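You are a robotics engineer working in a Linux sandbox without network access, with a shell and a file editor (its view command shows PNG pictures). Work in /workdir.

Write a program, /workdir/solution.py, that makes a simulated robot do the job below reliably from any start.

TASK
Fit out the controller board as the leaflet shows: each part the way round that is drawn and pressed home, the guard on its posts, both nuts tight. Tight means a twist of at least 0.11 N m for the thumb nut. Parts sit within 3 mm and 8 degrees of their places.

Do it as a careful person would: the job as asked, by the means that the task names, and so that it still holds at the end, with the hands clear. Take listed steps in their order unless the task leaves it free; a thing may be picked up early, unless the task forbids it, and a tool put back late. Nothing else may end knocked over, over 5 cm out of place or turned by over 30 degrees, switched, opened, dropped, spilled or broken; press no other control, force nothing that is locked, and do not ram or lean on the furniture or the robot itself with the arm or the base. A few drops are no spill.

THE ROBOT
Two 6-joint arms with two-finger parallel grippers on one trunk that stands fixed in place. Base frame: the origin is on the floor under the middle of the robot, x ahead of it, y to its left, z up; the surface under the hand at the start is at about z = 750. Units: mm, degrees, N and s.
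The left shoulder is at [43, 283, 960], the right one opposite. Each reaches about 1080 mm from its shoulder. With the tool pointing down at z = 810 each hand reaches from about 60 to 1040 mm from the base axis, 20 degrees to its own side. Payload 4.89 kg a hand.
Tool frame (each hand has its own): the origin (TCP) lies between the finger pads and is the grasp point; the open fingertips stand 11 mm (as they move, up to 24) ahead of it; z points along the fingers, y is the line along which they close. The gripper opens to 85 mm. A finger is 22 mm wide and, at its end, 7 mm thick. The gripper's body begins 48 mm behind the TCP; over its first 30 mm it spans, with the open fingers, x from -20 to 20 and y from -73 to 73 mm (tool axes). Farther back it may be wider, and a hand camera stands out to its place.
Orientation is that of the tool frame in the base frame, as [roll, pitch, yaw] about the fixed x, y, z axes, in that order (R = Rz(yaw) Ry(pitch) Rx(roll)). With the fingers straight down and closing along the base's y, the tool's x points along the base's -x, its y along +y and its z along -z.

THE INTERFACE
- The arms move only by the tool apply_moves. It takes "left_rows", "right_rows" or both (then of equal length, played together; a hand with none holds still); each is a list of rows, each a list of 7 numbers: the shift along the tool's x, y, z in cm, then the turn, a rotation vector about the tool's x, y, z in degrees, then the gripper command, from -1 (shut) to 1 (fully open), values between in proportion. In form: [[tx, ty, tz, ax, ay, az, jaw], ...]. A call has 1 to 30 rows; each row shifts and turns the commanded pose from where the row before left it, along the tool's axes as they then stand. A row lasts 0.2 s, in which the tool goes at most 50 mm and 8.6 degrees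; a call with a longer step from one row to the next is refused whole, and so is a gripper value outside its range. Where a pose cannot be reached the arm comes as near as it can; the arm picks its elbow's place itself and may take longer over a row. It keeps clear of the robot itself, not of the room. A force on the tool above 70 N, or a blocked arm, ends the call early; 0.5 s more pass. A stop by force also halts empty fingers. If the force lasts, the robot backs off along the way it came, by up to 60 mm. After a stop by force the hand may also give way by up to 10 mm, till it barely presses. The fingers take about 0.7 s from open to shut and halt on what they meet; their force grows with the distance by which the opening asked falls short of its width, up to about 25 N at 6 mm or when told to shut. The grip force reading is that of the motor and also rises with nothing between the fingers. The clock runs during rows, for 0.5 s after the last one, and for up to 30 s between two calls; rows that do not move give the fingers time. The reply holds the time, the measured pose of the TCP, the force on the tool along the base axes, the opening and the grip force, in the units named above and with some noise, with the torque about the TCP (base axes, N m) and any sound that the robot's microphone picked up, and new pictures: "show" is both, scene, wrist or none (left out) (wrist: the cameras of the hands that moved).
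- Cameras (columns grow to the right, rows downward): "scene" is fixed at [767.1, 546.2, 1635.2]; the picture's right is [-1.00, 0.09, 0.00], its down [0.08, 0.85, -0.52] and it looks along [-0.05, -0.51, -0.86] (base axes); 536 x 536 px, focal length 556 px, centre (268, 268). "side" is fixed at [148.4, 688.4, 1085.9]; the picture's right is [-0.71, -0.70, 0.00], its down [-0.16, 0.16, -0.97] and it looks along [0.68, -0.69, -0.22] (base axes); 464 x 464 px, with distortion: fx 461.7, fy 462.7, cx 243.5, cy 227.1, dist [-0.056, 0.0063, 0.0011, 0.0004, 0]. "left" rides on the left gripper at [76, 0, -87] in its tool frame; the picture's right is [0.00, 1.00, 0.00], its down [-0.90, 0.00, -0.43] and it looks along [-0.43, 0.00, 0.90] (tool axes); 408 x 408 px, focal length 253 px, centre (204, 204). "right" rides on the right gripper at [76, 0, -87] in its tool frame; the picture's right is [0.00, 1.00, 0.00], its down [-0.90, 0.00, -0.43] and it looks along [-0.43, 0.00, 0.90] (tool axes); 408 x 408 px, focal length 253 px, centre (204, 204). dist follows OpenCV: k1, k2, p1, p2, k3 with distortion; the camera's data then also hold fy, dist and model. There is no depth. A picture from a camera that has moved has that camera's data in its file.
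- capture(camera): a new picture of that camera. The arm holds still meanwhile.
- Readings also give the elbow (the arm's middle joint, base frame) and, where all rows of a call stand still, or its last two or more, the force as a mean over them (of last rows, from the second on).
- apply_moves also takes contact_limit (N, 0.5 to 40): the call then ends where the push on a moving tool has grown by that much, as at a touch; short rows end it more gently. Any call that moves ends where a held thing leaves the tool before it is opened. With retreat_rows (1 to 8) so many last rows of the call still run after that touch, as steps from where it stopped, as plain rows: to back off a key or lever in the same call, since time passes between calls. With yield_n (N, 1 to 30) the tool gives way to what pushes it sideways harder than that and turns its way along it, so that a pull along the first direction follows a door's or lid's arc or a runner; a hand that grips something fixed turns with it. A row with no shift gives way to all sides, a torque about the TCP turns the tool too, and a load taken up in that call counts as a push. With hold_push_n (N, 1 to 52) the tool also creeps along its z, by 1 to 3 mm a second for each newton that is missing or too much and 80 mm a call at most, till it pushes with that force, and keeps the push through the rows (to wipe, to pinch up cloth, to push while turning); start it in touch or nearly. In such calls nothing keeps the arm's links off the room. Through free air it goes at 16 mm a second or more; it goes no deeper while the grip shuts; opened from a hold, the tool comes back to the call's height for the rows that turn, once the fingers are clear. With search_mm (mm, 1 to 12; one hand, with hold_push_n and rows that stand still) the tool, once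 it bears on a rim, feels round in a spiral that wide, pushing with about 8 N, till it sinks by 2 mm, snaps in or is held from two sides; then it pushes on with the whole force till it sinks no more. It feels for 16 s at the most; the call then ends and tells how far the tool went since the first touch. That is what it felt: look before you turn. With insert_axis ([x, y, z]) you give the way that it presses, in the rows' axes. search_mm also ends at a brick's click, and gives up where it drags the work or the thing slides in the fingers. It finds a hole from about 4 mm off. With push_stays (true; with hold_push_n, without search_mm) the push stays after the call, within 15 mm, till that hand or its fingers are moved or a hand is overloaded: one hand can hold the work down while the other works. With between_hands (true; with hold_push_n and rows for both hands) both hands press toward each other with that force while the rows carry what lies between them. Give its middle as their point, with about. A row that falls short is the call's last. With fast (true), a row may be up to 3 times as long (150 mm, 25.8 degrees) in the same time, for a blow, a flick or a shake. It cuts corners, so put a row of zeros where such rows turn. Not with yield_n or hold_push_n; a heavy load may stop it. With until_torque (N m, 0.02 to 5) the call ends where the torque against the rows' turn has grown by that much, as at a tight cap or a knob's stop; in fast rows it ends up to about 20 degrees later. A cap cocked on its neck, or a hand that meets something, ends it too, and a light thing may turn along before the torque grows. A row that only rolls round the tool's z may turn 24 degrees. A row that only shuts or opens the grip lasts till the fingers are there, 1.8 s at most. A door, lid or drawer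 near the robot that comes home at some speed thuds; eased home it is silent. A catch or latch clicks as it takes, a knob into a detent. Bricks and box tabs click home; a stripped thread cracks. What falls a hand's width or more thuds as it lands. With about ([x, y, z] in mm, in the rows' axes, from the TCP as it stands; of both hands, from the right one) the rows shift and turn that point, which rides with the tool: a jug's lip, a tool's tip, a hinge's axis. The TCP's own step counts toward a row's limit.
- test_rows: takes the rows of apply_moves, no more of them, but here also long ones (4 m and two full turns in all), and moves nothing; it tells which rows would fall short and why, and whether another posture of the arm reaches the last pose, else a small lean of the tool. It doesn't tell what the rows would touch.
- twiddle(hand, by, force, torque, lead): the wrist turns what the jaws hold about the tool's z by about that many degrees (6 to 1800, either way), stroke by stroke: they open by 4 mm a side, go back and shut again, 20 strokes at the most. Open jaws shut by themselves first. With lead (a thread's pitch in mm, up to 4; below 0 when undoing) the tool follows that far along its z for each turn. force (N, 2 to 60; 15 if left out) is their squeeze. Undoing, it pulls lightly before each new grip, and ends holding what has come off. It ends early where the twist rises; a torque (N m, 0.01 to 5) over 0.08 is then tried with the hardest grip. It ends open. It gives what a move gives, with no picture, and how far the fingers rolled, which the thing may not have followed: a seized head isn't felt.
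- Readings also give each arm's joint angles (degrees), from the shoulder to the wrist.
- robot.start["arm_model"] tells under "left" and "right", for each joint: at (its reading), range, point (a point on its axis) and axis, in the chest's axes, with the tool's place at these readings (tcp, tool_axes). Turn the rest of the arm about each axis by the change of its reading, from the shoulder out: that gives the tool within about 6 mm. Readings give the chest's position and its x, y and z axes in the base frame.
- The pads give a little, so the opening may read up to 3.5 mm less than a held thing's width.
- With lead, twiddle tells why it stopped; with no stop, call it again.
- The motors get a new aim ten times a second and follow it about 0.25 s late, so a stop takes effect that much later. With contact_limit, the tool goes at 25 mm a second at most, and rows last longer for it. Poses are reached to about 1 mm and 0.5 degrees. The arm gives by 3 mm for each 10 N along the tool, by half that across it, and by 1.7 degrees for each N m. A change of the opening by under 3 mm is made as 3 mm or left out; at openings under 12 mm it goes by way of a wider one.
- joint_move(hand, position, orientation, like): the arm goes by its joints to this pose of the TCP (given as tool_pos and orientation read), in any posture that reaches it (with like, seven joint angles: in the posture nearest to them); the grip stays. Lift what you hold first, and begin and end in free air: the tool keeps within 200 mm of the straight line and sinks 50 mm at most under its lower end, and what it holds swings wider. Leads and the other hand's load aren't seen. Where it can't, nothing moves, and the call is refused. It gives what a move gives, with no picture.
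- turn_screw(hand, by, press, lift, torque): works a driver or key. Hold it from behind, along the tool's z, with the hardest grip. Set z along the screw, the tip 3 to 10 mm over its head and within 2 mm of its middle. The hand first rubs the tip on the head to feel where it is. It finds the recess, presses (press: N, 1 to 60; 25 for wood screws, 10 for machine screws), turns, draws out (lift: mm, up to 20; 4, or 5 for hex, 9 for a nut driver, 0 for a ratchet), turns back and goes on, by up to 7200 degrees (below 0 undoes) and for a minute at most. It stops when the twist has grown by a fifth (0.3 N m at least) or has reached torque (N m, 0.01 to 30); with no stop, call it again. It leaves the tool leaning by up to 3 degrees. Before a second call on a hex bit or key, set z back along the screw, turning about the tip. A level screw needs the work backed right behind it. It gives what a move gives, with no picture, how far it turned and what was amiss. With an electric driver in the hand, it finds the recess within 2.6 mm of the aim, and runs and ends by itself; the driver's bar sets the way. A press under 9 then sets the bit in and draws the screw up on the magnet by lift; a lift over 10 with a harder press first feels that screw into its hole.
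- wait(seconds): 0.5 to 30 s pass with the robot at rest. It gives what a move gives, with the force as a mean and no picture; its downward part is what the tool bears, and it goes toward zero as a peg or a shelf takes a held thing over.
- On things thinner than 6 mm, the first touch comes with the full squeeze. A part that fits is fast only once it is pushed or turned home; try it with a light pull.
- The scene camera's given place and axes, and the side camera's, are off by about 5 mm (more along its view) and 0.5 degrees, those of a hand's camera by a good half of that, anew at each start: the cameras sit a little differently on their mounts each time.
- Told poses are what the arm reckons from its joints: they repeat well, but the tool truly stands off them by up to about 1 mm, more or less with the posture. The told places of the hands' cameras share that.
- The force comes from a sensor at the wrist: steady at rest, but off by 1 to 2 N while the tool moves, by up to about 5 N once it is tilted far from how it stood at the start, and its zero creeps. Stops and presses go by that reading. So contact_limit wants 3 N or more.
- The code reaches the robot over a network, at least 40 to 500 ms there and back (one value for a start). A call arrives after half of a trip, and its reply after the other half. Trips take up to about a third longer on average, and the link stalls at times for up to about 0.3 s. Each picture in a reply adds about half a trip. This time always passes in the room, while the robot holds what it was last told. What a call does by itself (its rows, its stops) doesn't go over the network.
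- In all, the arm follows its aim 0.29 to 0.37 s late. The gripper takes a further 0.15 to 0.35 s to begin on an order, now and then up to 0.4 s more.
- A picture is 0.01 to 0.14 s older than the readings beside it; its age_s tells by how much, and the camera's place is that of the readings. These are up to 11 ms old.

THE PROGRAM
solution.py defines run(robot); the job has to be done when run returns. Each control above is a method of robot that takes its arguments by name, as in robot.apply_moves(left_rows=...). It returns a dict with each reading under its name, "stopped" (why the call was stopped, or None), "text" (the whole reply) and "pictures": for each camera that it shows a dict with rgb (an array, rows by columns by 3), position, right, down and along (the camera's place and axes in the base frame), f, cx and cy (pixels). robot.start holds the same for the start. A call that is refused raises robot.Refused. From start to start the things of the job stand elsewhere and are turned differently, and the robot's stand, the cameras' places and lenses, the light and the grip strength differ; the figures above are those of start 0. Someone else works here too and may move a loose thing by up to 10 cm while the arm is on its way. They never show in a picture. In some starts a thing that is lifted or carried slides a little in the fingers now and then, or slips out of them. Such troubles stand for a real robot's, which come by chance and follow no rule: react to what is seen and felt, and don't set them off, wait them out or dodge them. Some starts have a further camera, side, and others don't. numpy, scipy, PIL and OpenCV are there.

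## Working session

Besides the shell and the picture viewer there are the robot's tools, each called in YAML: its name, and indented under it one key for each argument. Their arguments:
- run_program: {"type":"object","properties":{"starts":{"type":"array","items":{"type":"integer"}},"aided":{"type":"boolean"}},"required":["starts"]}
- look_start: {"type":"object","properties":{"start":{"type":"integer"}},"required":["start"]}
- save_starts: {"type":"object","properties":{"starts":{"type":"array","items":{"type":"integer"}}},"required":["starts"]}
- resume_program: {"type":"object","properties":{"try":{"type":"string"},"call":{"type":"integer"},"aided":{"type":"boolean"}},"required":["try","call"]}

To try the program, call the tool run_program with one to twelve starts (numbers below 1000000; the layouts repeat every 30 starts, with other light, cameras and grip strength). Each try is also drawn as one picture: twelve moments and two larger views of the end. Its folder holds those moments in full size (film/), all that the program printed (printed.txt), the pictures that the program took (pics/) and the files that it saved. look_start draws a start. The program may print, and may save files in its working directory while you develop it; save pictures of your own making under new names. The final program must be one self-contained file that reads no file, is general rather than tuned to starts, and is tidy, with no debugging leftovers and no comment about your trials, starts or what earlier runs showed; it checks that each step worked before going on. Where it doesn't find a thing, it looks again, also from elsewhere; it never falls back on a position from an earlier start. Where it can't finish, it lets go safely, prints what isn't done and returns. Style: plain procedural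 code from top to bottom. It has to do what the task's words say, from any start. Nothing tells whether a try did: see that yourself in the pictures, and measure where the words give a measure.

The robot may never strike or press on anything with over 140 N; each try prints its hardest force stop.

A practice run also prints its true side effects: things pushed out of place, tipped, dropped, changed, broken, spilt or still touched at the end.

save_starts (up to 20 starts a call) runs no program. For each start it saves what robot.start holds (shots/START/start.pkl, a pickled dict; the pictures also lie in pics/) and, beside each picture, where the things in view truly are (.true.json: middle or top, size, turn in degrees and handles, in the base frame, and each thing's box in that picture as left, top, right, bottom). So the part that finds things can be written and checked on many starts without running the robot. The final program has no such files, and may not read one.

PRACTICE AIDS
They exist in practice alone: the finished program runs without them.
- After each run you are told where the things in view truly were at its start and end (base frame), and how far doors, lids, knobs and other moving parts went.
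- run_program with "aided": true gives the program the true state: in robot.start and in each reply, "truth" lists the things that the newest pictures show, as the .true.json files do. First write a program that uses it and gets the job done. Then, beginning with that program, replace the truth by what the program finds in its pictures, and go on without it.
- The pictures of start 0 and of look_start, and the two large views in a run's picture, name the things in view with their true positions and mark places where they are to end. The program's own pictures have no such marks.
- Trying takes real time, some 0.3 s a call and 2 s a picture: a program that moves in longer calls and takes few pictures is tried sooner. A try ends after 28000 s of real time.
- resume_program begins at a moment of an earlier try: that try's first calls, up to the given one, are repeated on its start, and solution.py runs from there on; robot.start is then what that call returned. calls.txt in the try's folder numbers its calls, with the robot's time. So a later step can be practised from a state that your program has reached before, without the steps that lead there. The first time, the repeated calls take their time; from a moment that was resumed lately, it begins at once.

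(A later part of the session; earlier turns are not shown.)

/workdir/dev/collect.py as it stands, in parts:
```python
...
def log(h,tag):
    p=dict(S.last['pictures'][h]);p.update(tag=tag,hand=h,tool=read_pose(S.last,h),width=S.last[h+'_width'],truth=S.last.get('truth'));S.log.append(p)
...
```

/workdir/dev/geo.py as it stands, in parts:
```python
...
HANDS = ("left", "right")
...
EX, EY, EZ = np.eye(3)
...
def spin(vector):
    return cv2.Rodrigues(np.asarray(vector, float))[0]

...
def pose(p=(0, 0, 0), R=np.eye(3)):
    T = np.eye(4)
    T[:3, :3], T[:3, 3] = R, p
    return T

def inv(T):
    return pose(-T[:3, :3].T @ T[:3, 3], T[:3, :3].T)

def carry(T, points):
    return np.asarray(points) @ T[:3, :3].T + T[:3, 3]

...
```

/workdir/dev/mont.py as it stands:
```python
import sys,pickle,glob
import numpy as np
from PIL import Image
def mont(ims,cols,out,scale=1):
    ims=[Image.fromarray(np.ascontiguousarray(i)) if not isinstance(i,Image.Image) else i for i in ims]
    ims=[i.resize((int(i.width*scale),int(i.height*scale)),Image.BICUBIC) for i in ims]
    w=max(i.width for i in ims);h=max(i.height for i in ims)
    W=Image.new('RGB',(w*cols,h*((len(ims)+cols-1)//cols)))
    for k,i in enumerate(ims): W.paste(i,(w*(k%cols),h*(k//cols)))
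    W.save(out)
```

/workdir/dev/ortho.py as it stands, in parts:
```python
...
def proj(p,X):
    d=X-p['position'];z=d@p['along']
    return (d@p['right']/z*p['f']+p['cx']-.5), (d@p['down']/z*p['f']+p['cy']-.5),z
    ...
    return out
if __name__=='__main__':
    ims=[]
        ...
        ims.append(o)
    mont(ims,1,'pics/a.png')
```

```bash
cd /workdir; ls -la --time-style=full-iso runs/007*/log.pkl; cat runs/007*/printed.txt
```

```text
-rw-r--r-- 1 agent agent 48216254 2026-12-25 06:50:13.757788482 +0000 runs/007_start11/log.pkl
-rw-r--r-- 1 agent agent 48216254 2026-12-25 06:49:43.625789836 +0000 runs/007_start19/log.pkl
-rw-r--r-- 1 agent agent 49723034 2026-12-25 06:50:04.745788887 +0000 runs/007_start24/log.pkl
-rw-r--r-- 1 agent agent 45704954 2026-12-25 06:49:48.673789609 +0000 runs/007_start28/log.pkl
-rw-r--r-- 1 agent agent 49220774 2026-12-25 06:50:23.273788055 +0000 runs/007_start3/log.pkl
-rw-r--r-- 1 agent agent 48718514 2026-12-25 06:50:46.681787004 +0000 runs/007_start5/log.pkl
off [ 2.92886843 -0.42971301 -1.42966257]
off [ 3.49826599 -0.91782865 -1.07644622]
off [ 1.9 -1.9 -1.7]
off [ 3.45947087  0.15840263 -2.08287893]
off [ 1.9 -1.9 -2.2]
off [-1.9 -2.8  1.9]
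off [-2.67113157 -1.57028699  1.37033743]
off [0.9 1.2 3.1]
off [ 2.55947087 -1.24159737 -1.38287893]
off [-3.25264436  0.28505066  1.09937101]
off [ 2.85947087 -0.64159737 -1.08287893]
off [-2.62799615  1.6         1.23607307]
```

```bash
cd /workdir; cat > dev/crops.py <<'E'
import sys;sys.path.insert(0,'dev')
from ortho import *
def crop(p,c,half=20,out=240):
    # virtual camera looking straight at c
    z=c-p['position'];d=np.linalg.norm(z);z=z/d
    x=np.cross(z,[0,0,1.]);x/=np.linalg.norm(x);y=np.cross(z,x)
    g=np.linspace(-half,half,out)
    X=c+g[None,:,None]*x+g[:,None,None]*y
    u,v,_=proj(p,X)
    return cv2.remap(p['rgb'],u.astype('f4'),v.astype('f4'),cv2.INTER_CUBIC),d
if __name__=='__main__':
    R={}
    for s in (3,5,11,19,24,28):
        L=pickle.load(open(f'runs/007_start{s}/log.pkl','rb'));T=L[0]['truth']
        for p in L[1:]:
            if p['tag']=='board':continue
            t=T[p['tag']];im,d=crop(p,np.array(t['centre']),28 if 'proc' in t['name'] else 22,260)
            cv2.putText(im,f"{s}/{p['tag']} {d:.0f}",(2,12),0,.4,(255,255,255))
            R.setdefault(t['name'],[]).append((d,s,p['tag'],im))
    pickle.dump(R,open('/tmp/crops.pkl','wb'))
    def best(n,k,per=2):
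        out=[];cnt={}
        for d,s,t,im in sorted(R[n],key=lambda e:e[0]):
            if cnt.get((s,t),0)<per: out.append(im);cnt[s,t]=cnt.get((s,t),0)+1
        return out[:k]
    mont(best('driver module',18)+best('terminal plug',12),6,'pics/a.png')
    mont(best('relay',12)+best('display module',12)+best('processor module',12),6,'pics/b.png')
    mont(best('red fuse',6)+best('speed knob',6)+best('thumb nut',12),6,'pics/c.png')
E
python3 dev/crops.py
```

```text
(no output)
```

View /workdir/pics/a.png

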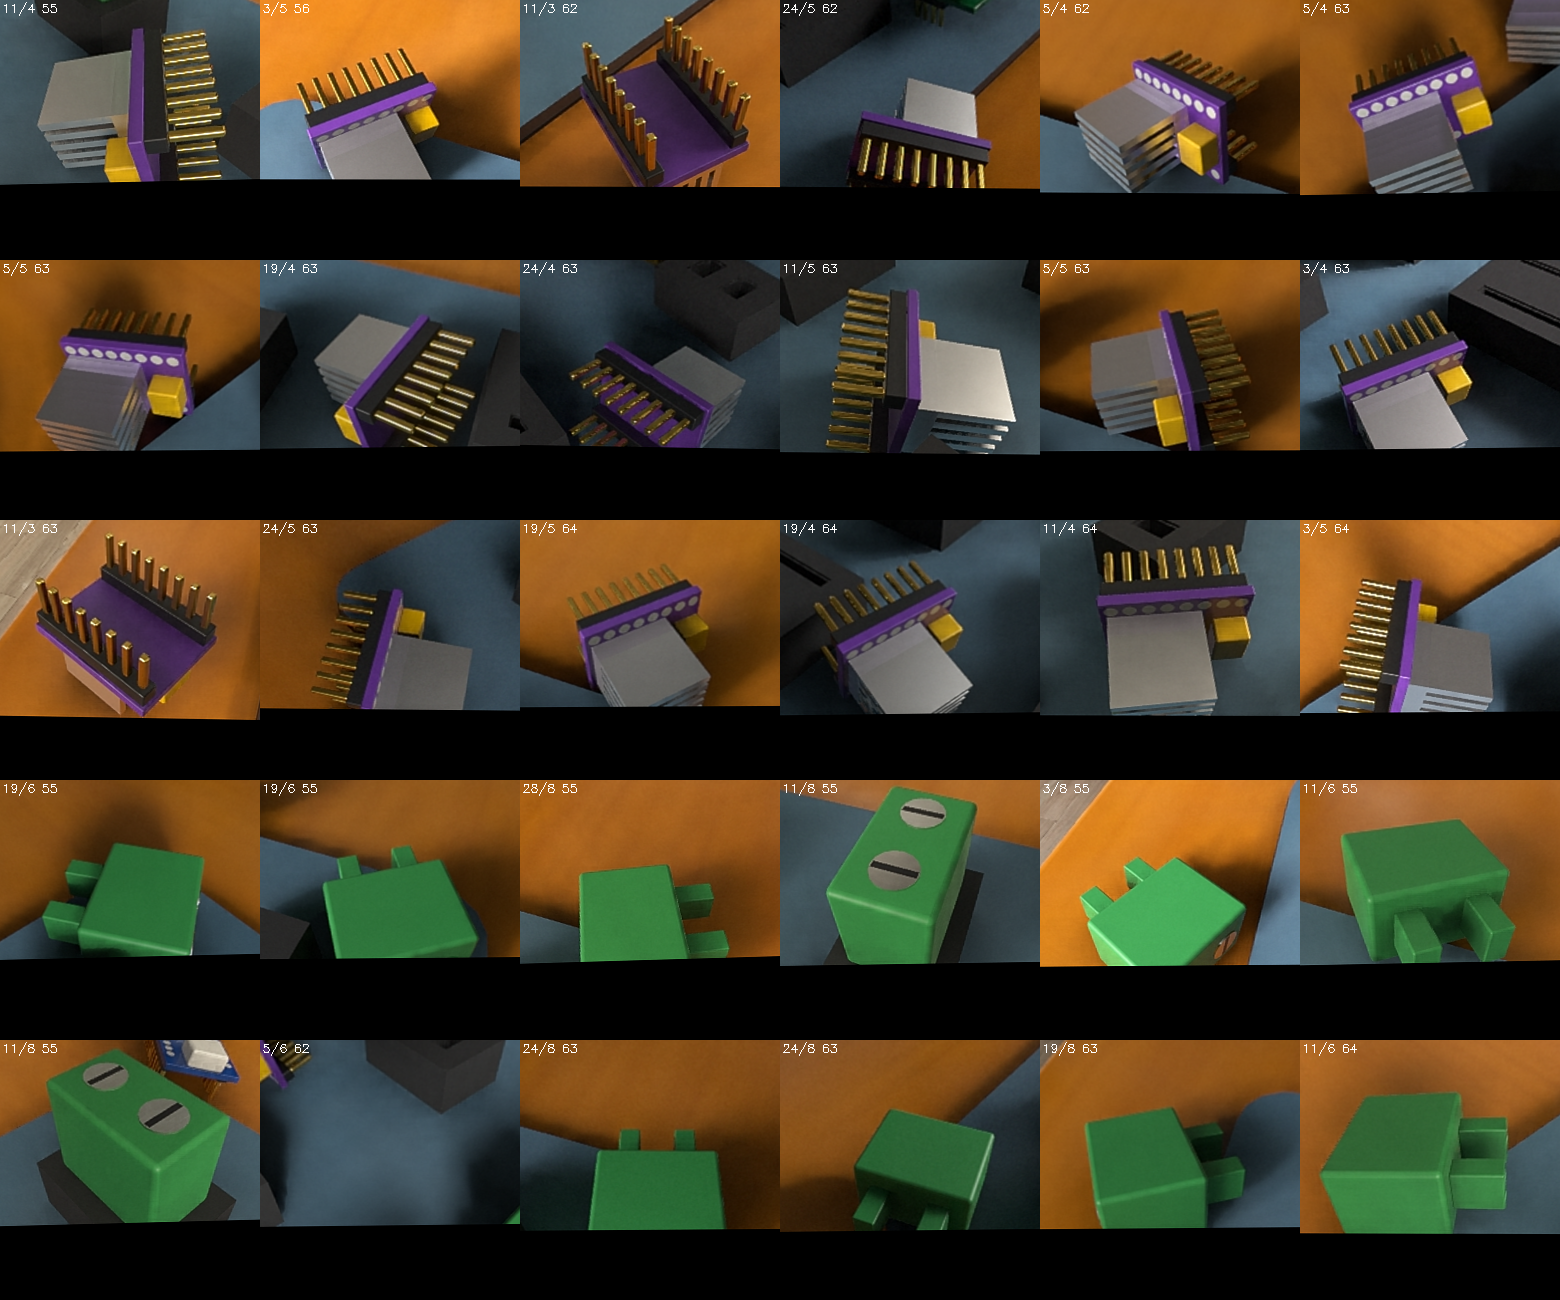

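View /workdir/pics/b.png

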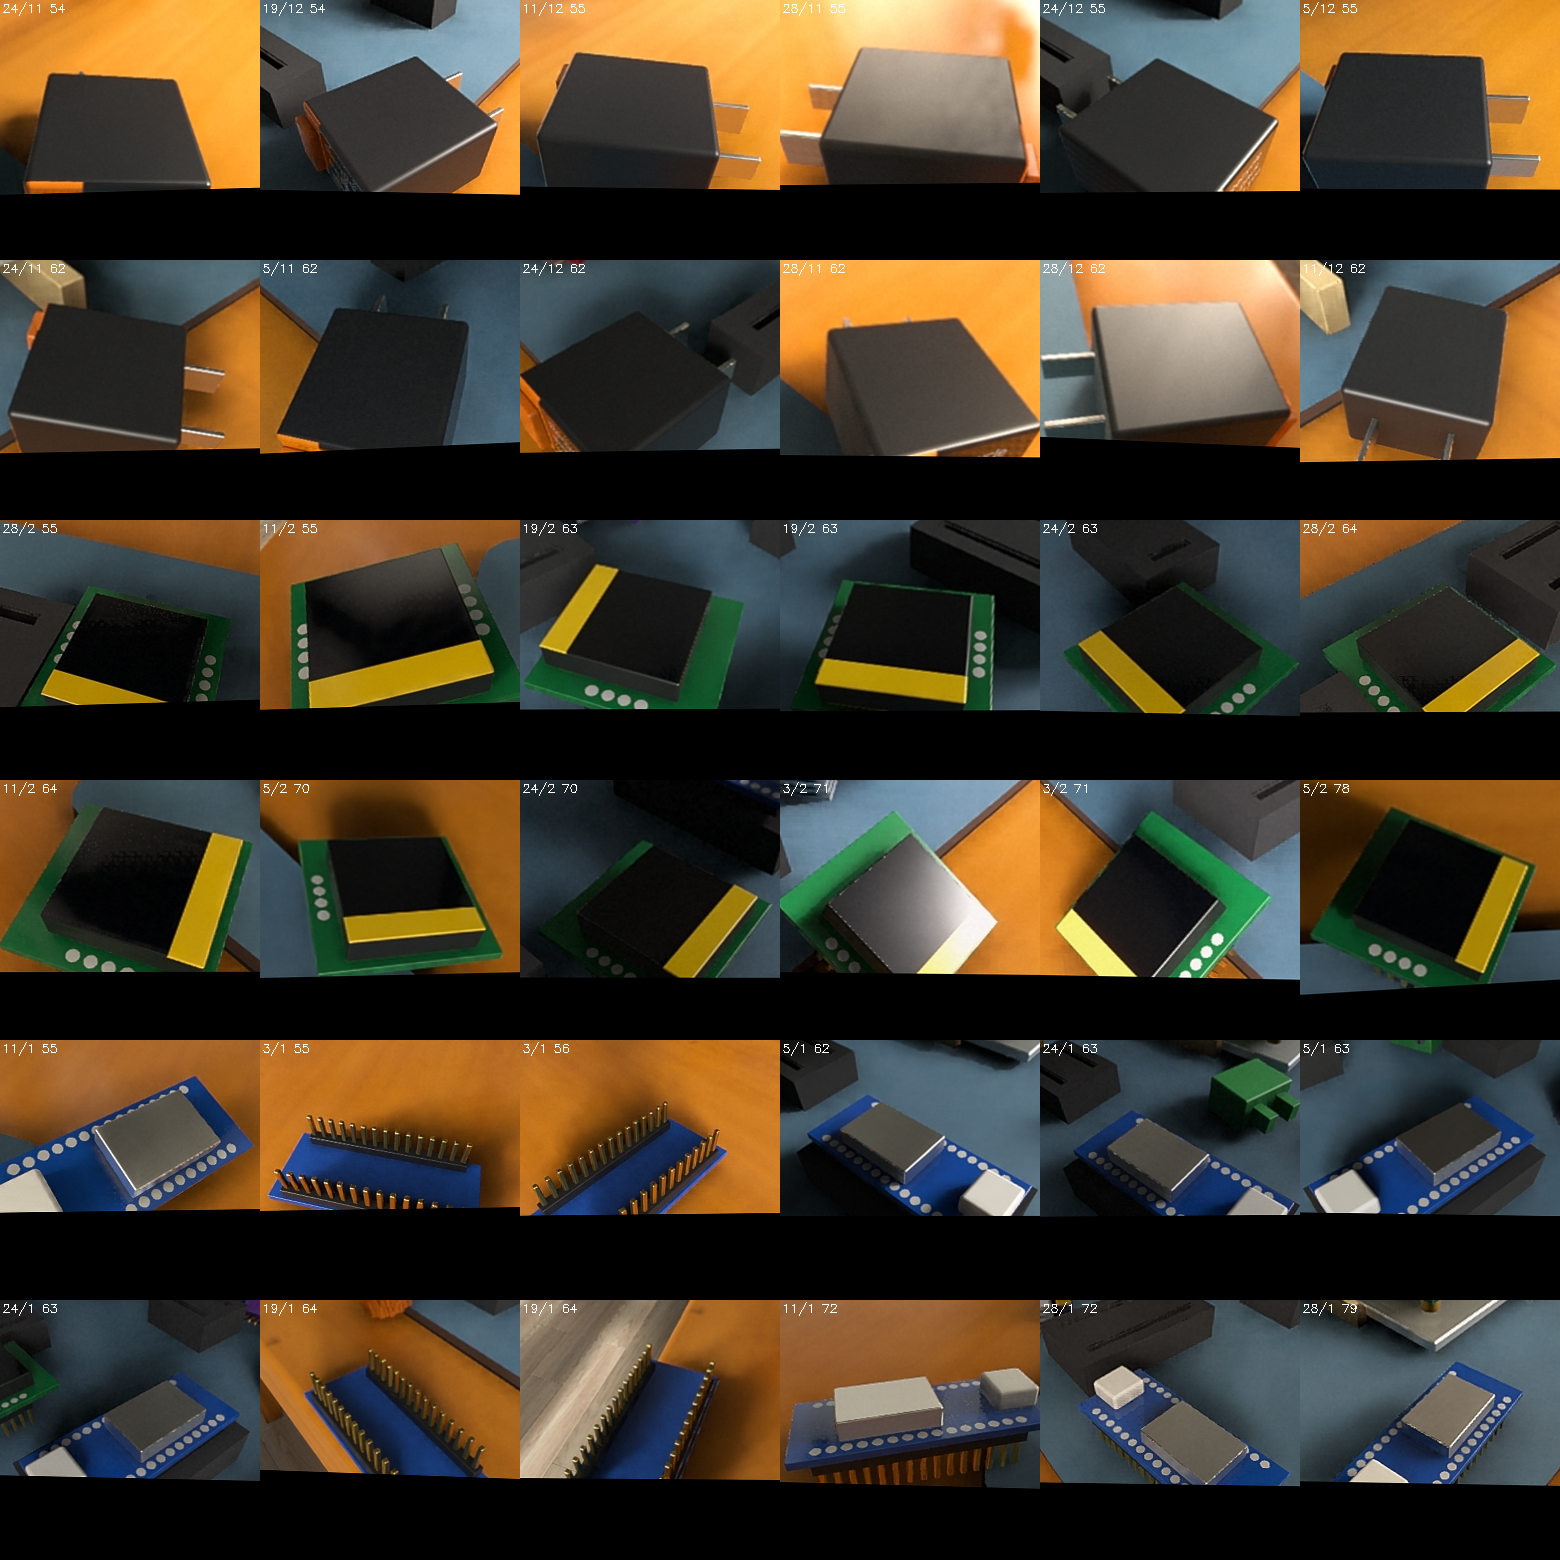

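View /workdir/pics/c.png

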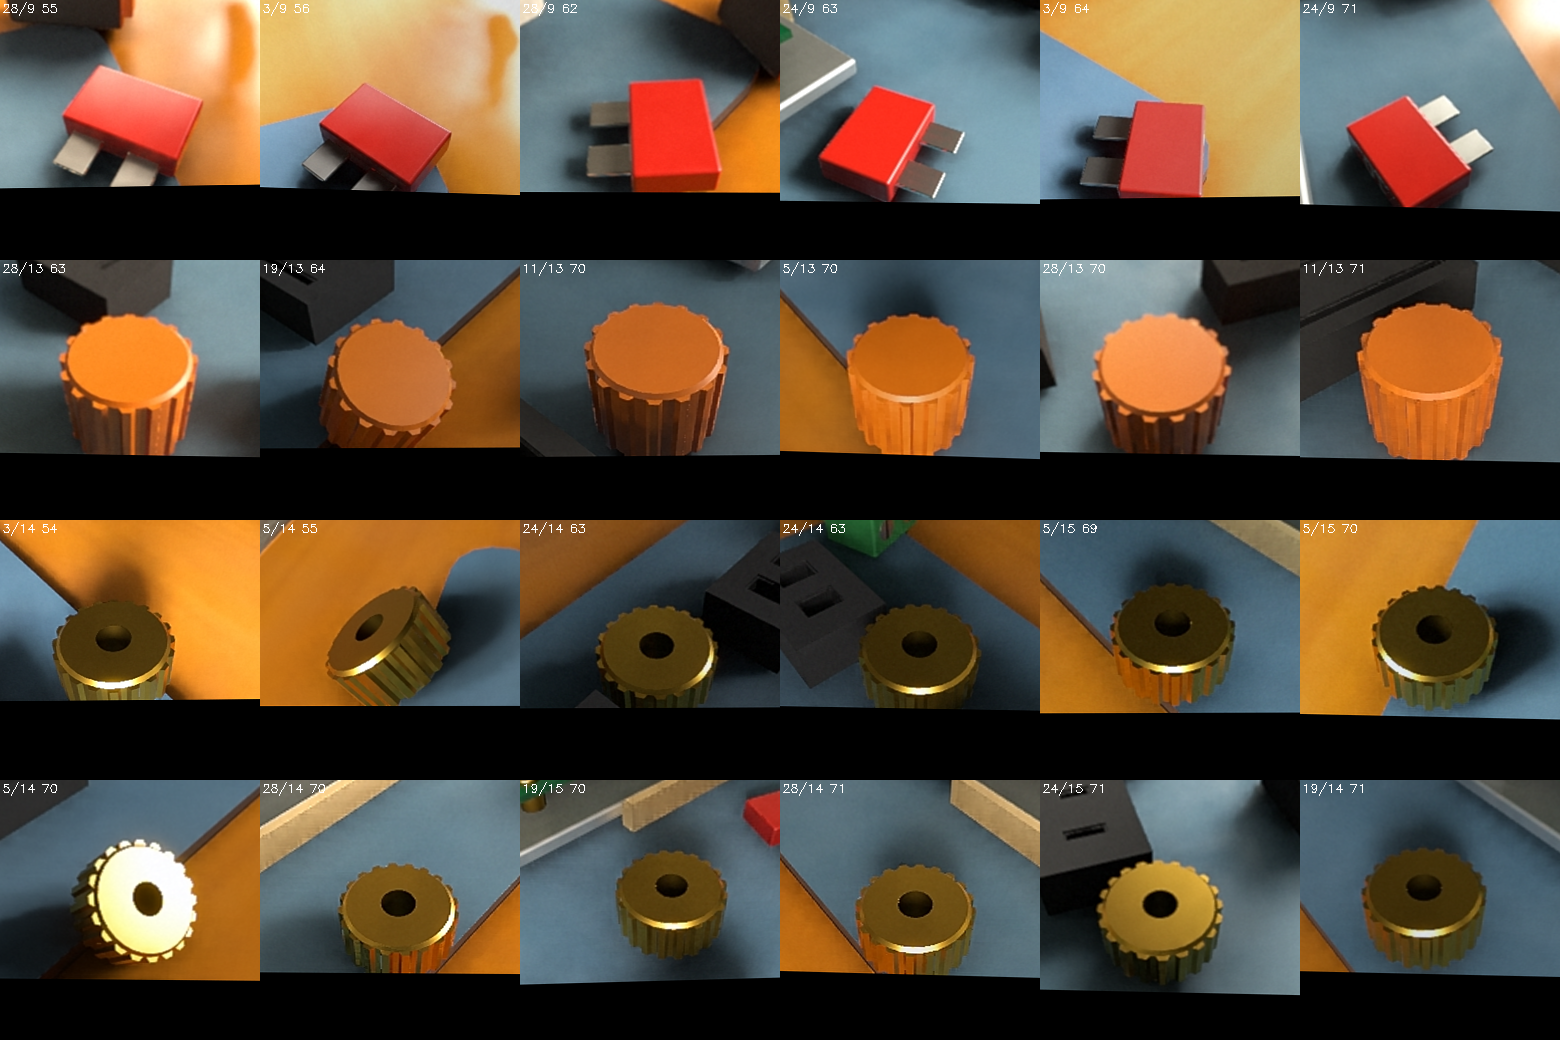

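```bash
cd /workdir; python3 -c "
import sys;sys.path.insert(0,'dev')
from ortho import *
L=pickle.load(open('runs/007_start28/log.pkl','rb'))
B=[p for p in L[1:] if p['tag']=='board']
print(len(B))
mont([B[k]['rgb'][:320] for k in (0,1,2,5)],2,'pics/a.png',2)
"
```

```text
16
```

View /workdir/pics/a.png

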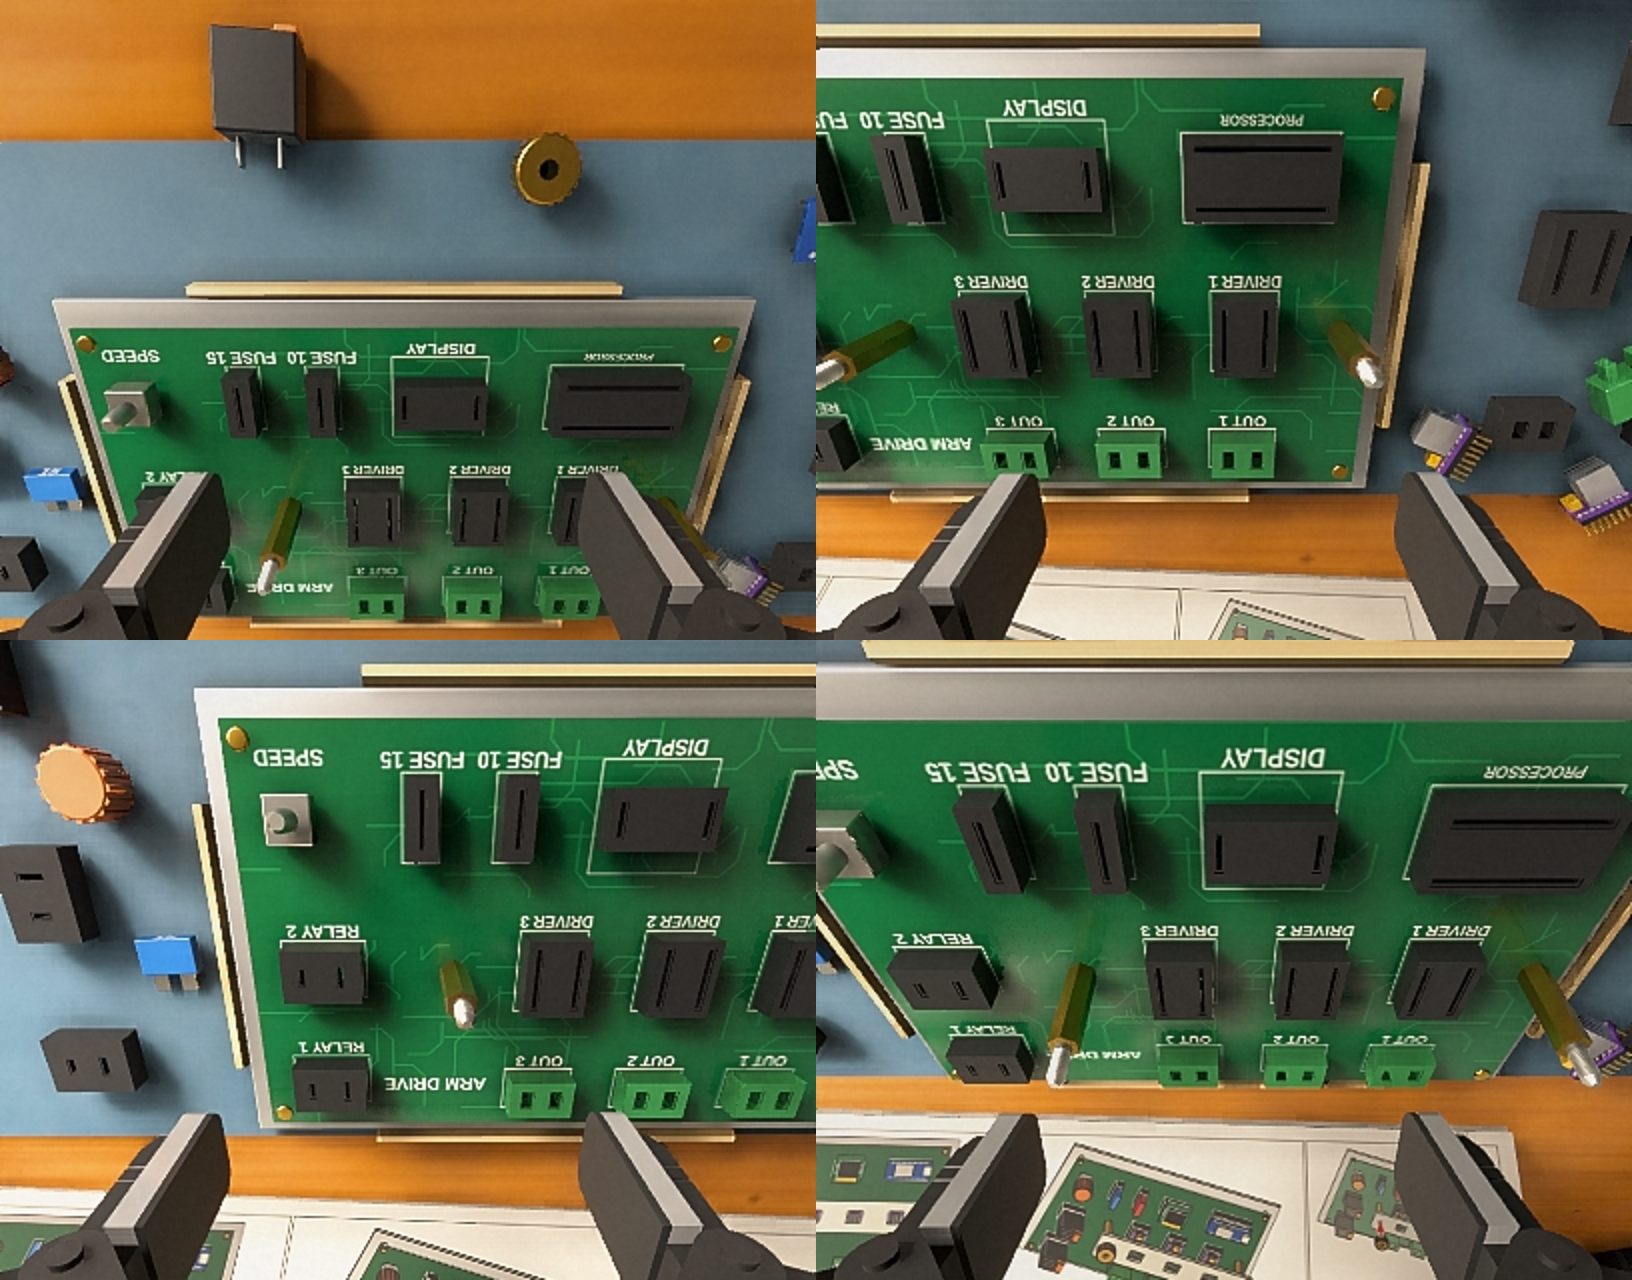

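```bash
cd /workdir; cat > dev/ba.py <<'E'
exec(open('dev/geo.py').read())
from scipy.optimize import least_squares
np.set_printoptions(precision=2,suppress=True,linewidth=200)
MOUNT=pose([76,0,-87],np.column_stack([EY,[-.9032,0,-.4293],[-.4293,0,.9032]]))
MOUNT[:3,:3]=Rotation.from_matrix(MOUNT[:3,:3]).as_matrix()
def tw(x): return pose(x[:3],spin(np.radians(x[3:6])))
def calib(B):
    sift=cv2.SIFT_create(1500);F=[]
    for p in B:
        g=cv2.resize(cv2.cvtColor(p['rgb'],cv2.COLOR_RGB2GRAY),None,fx=2,fy=2,interpolation=cv2.INTER_CUBIC)
        m=np.zeros_like(g);m[:460]=1;m[:700,260:560]=1
        k,d=sift.detectAndCompute(g,m)
        uv=(np.array([q.pt for q in k])+.25)/2
        F.append((np.c_[(uv-204)/p['f'],np.ones(len(uv))],d))
    M=[]
    for i in range(len(B)):
        for j in range(i):
            ms=[a for a,b in cv2.BFMatcher().knnMatch(F[i][1],F[j][1],2) if a.distance<.75*b.distance]
            if len(ms)>8: M.append((i,j,F[i][0][[m.queryIdx for m in ms]],F[j][0][[m.trainIdx for m in ms]]))
    def res(x,M):
        C=[p['tool']@MOUNT@tw(x) for p in B];r=[]
        for i,j,a,b in M:
            da=a@C[i][:3,:3].T;db=b@C[j][:3,:3].T;t=C[j][:3,3]-C[i][:3,3]
            n=np.cross(da,db);r.append((n@t)/np.linalg.norm(n,axis=1))
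        return np.concatenate(r+[x/[3,3,3,.3,.3,.3]*.5])
    x=np.zeros(6)
    for s in (2,.7,.25): x=least_squares(res,x,args=(M,),loss='cauchy',f_scale=s).x
    r=res(x,M);print(x,len(r),np.median(abs(r)))
    return MOUNT@tw(x)
if __name__=='__main__':
    out={}
    for s in (3,5,11,19,24,28):
        L=pickle.load(open(f'runs/007_start{s}/log.pkl','rb'))
        for h in HANDS: out[s,h]=calib([p for p in L[1:] if p['tag']=='board' and p['hand']==h])
    pickle.dump(out,open('dev/mounts007.pkl','wb'))
E
python3 dev/ba.py
cat > /tmp/t.py <<'E'
__name__='x'
exec(open('dev/ba.py').read())
import sys;sys.path.insert(0,'dev')
from mont import *
MT=pickle.load(open('dev/mounts007.pkl','rb'))
def ortho(s,h,z,res,xr=(-80,80),yr=(-125,125)):
    L=LL[s];K=L[0]['K']
    xs=np.arange(xr[1],xr[0],-res);ys=np.arange(yr[1],yr[0],-res)
    X=np.stack([*np.meshgrid(xs,ys,indexing='ij'),np.full((len(xs),len(ys)),z)],-1)+K[:3,3];A=[]
    for p in L[1:]:
        if p['tag']!='board' or p['hand']!=h: continue
        P=carry(inv(p['tool']@MT[s,h]),X);u=P[...,0]/P[...,2]*p['f']+203.5;v=P[...,1]/P[...,2]*p['f']+203.5
        ok=(u>0)&(u<407)&(v>0)&((v<232)|((v<360)&(abs(u-204)<80)))
        im=cv2.remap(p['rgb'],u.astype('f4'),v.astype('f4'),cv2.INTER_CUBIC).astype('f4');im[~ok]=np.nan;A.append(im)
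    return np.array(A)
import warnings;warnings.simplefilter('ignore')
LL={s:pickle.load(open(f'runs/007_start{s}/log.pkl','rb')) for s in (28,11)}
for s in LL:
  for h in HANDS:
    sc=[]
    for z in np.arange(6,16,.5):
        A=ortho(s,h,z,.6)[...,0];A=np.array([a-cv2.GaussianBlur(a,(7,7),2) for a in A]);sc.append(np.nanmean(np.nanmean(A,0)**2))
    print(s,h,np.arange(6,16,.5)[np.argmax(sc)],np.round(sc))
E
python3 /tmp/t.py
```

```text
[ 0.01 14.1   1.42  3.85 -0.91 -0.01] 3128 3.0791377982043464
[-2.27  1.33  2.02 -0.03 -0.57 -0.06] 3121 5.196961904245929
[ 0.56 -0.02  0.2   0.2  -0.17  0.14] 3170 2.226290422878094
[ 0.37 -0.53  1.19  0.35 -0.05  0.02] 3270 4.9176934755303385
[ 0.   11.57  7.21  5.12 -0.08  0.13] 3150 14.277711803871021
[ 0.19 -0.01 -1.1   0.24 -0.    0.07] 2923 4.336217678015322
[-0.3   0.07  0.77 -0.16 -0.01 -0.22] 3332 4.8387026297834606
[ 4.15  2.27 -5.52 -0.16  0.26 -0.07] 3158 10.103473378981867
[ 0.13  3.03  0.33 -0.36  0.45  0.22] 3196 5.853738994262541
[-1.33  1.25  0.24  0.06 -0.03 -0.29] 3018 4.042869919776668
[ 0.51 28.26  3.27  8.22  0.14  0.1 ] 3137 7.523531429551935
[-0.51 -2.96  5.11  0.13  0.13  0.09] 2202 1.2076117051523751
28 left 15.5 [70. 71. 72. 74. 78. 80. 82. 83. 82. 78. 76. 76. 76. 75. 77. 78. 77. 77. 80. 83.]
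28 right 12.0 [54. 53. 51. 46. 40. 35. 33. 33. 37. 43. 52. 59. 61. 58. 51. 42. 35. 30. 27. 27.]
11 left 15.5 [64. 65. 66. 67. 68. 69. 68. 69. 69. 69. 70. 69. 67. 67. 68. 69. 69. 70. 71. 73.]
11 right 13.0 [ 89.  92.  91.  88.  84.  77.  70.  62.  57.  54.  57.  68.  88. 110. 125. 120. 100.  77.  62.  55.]
```

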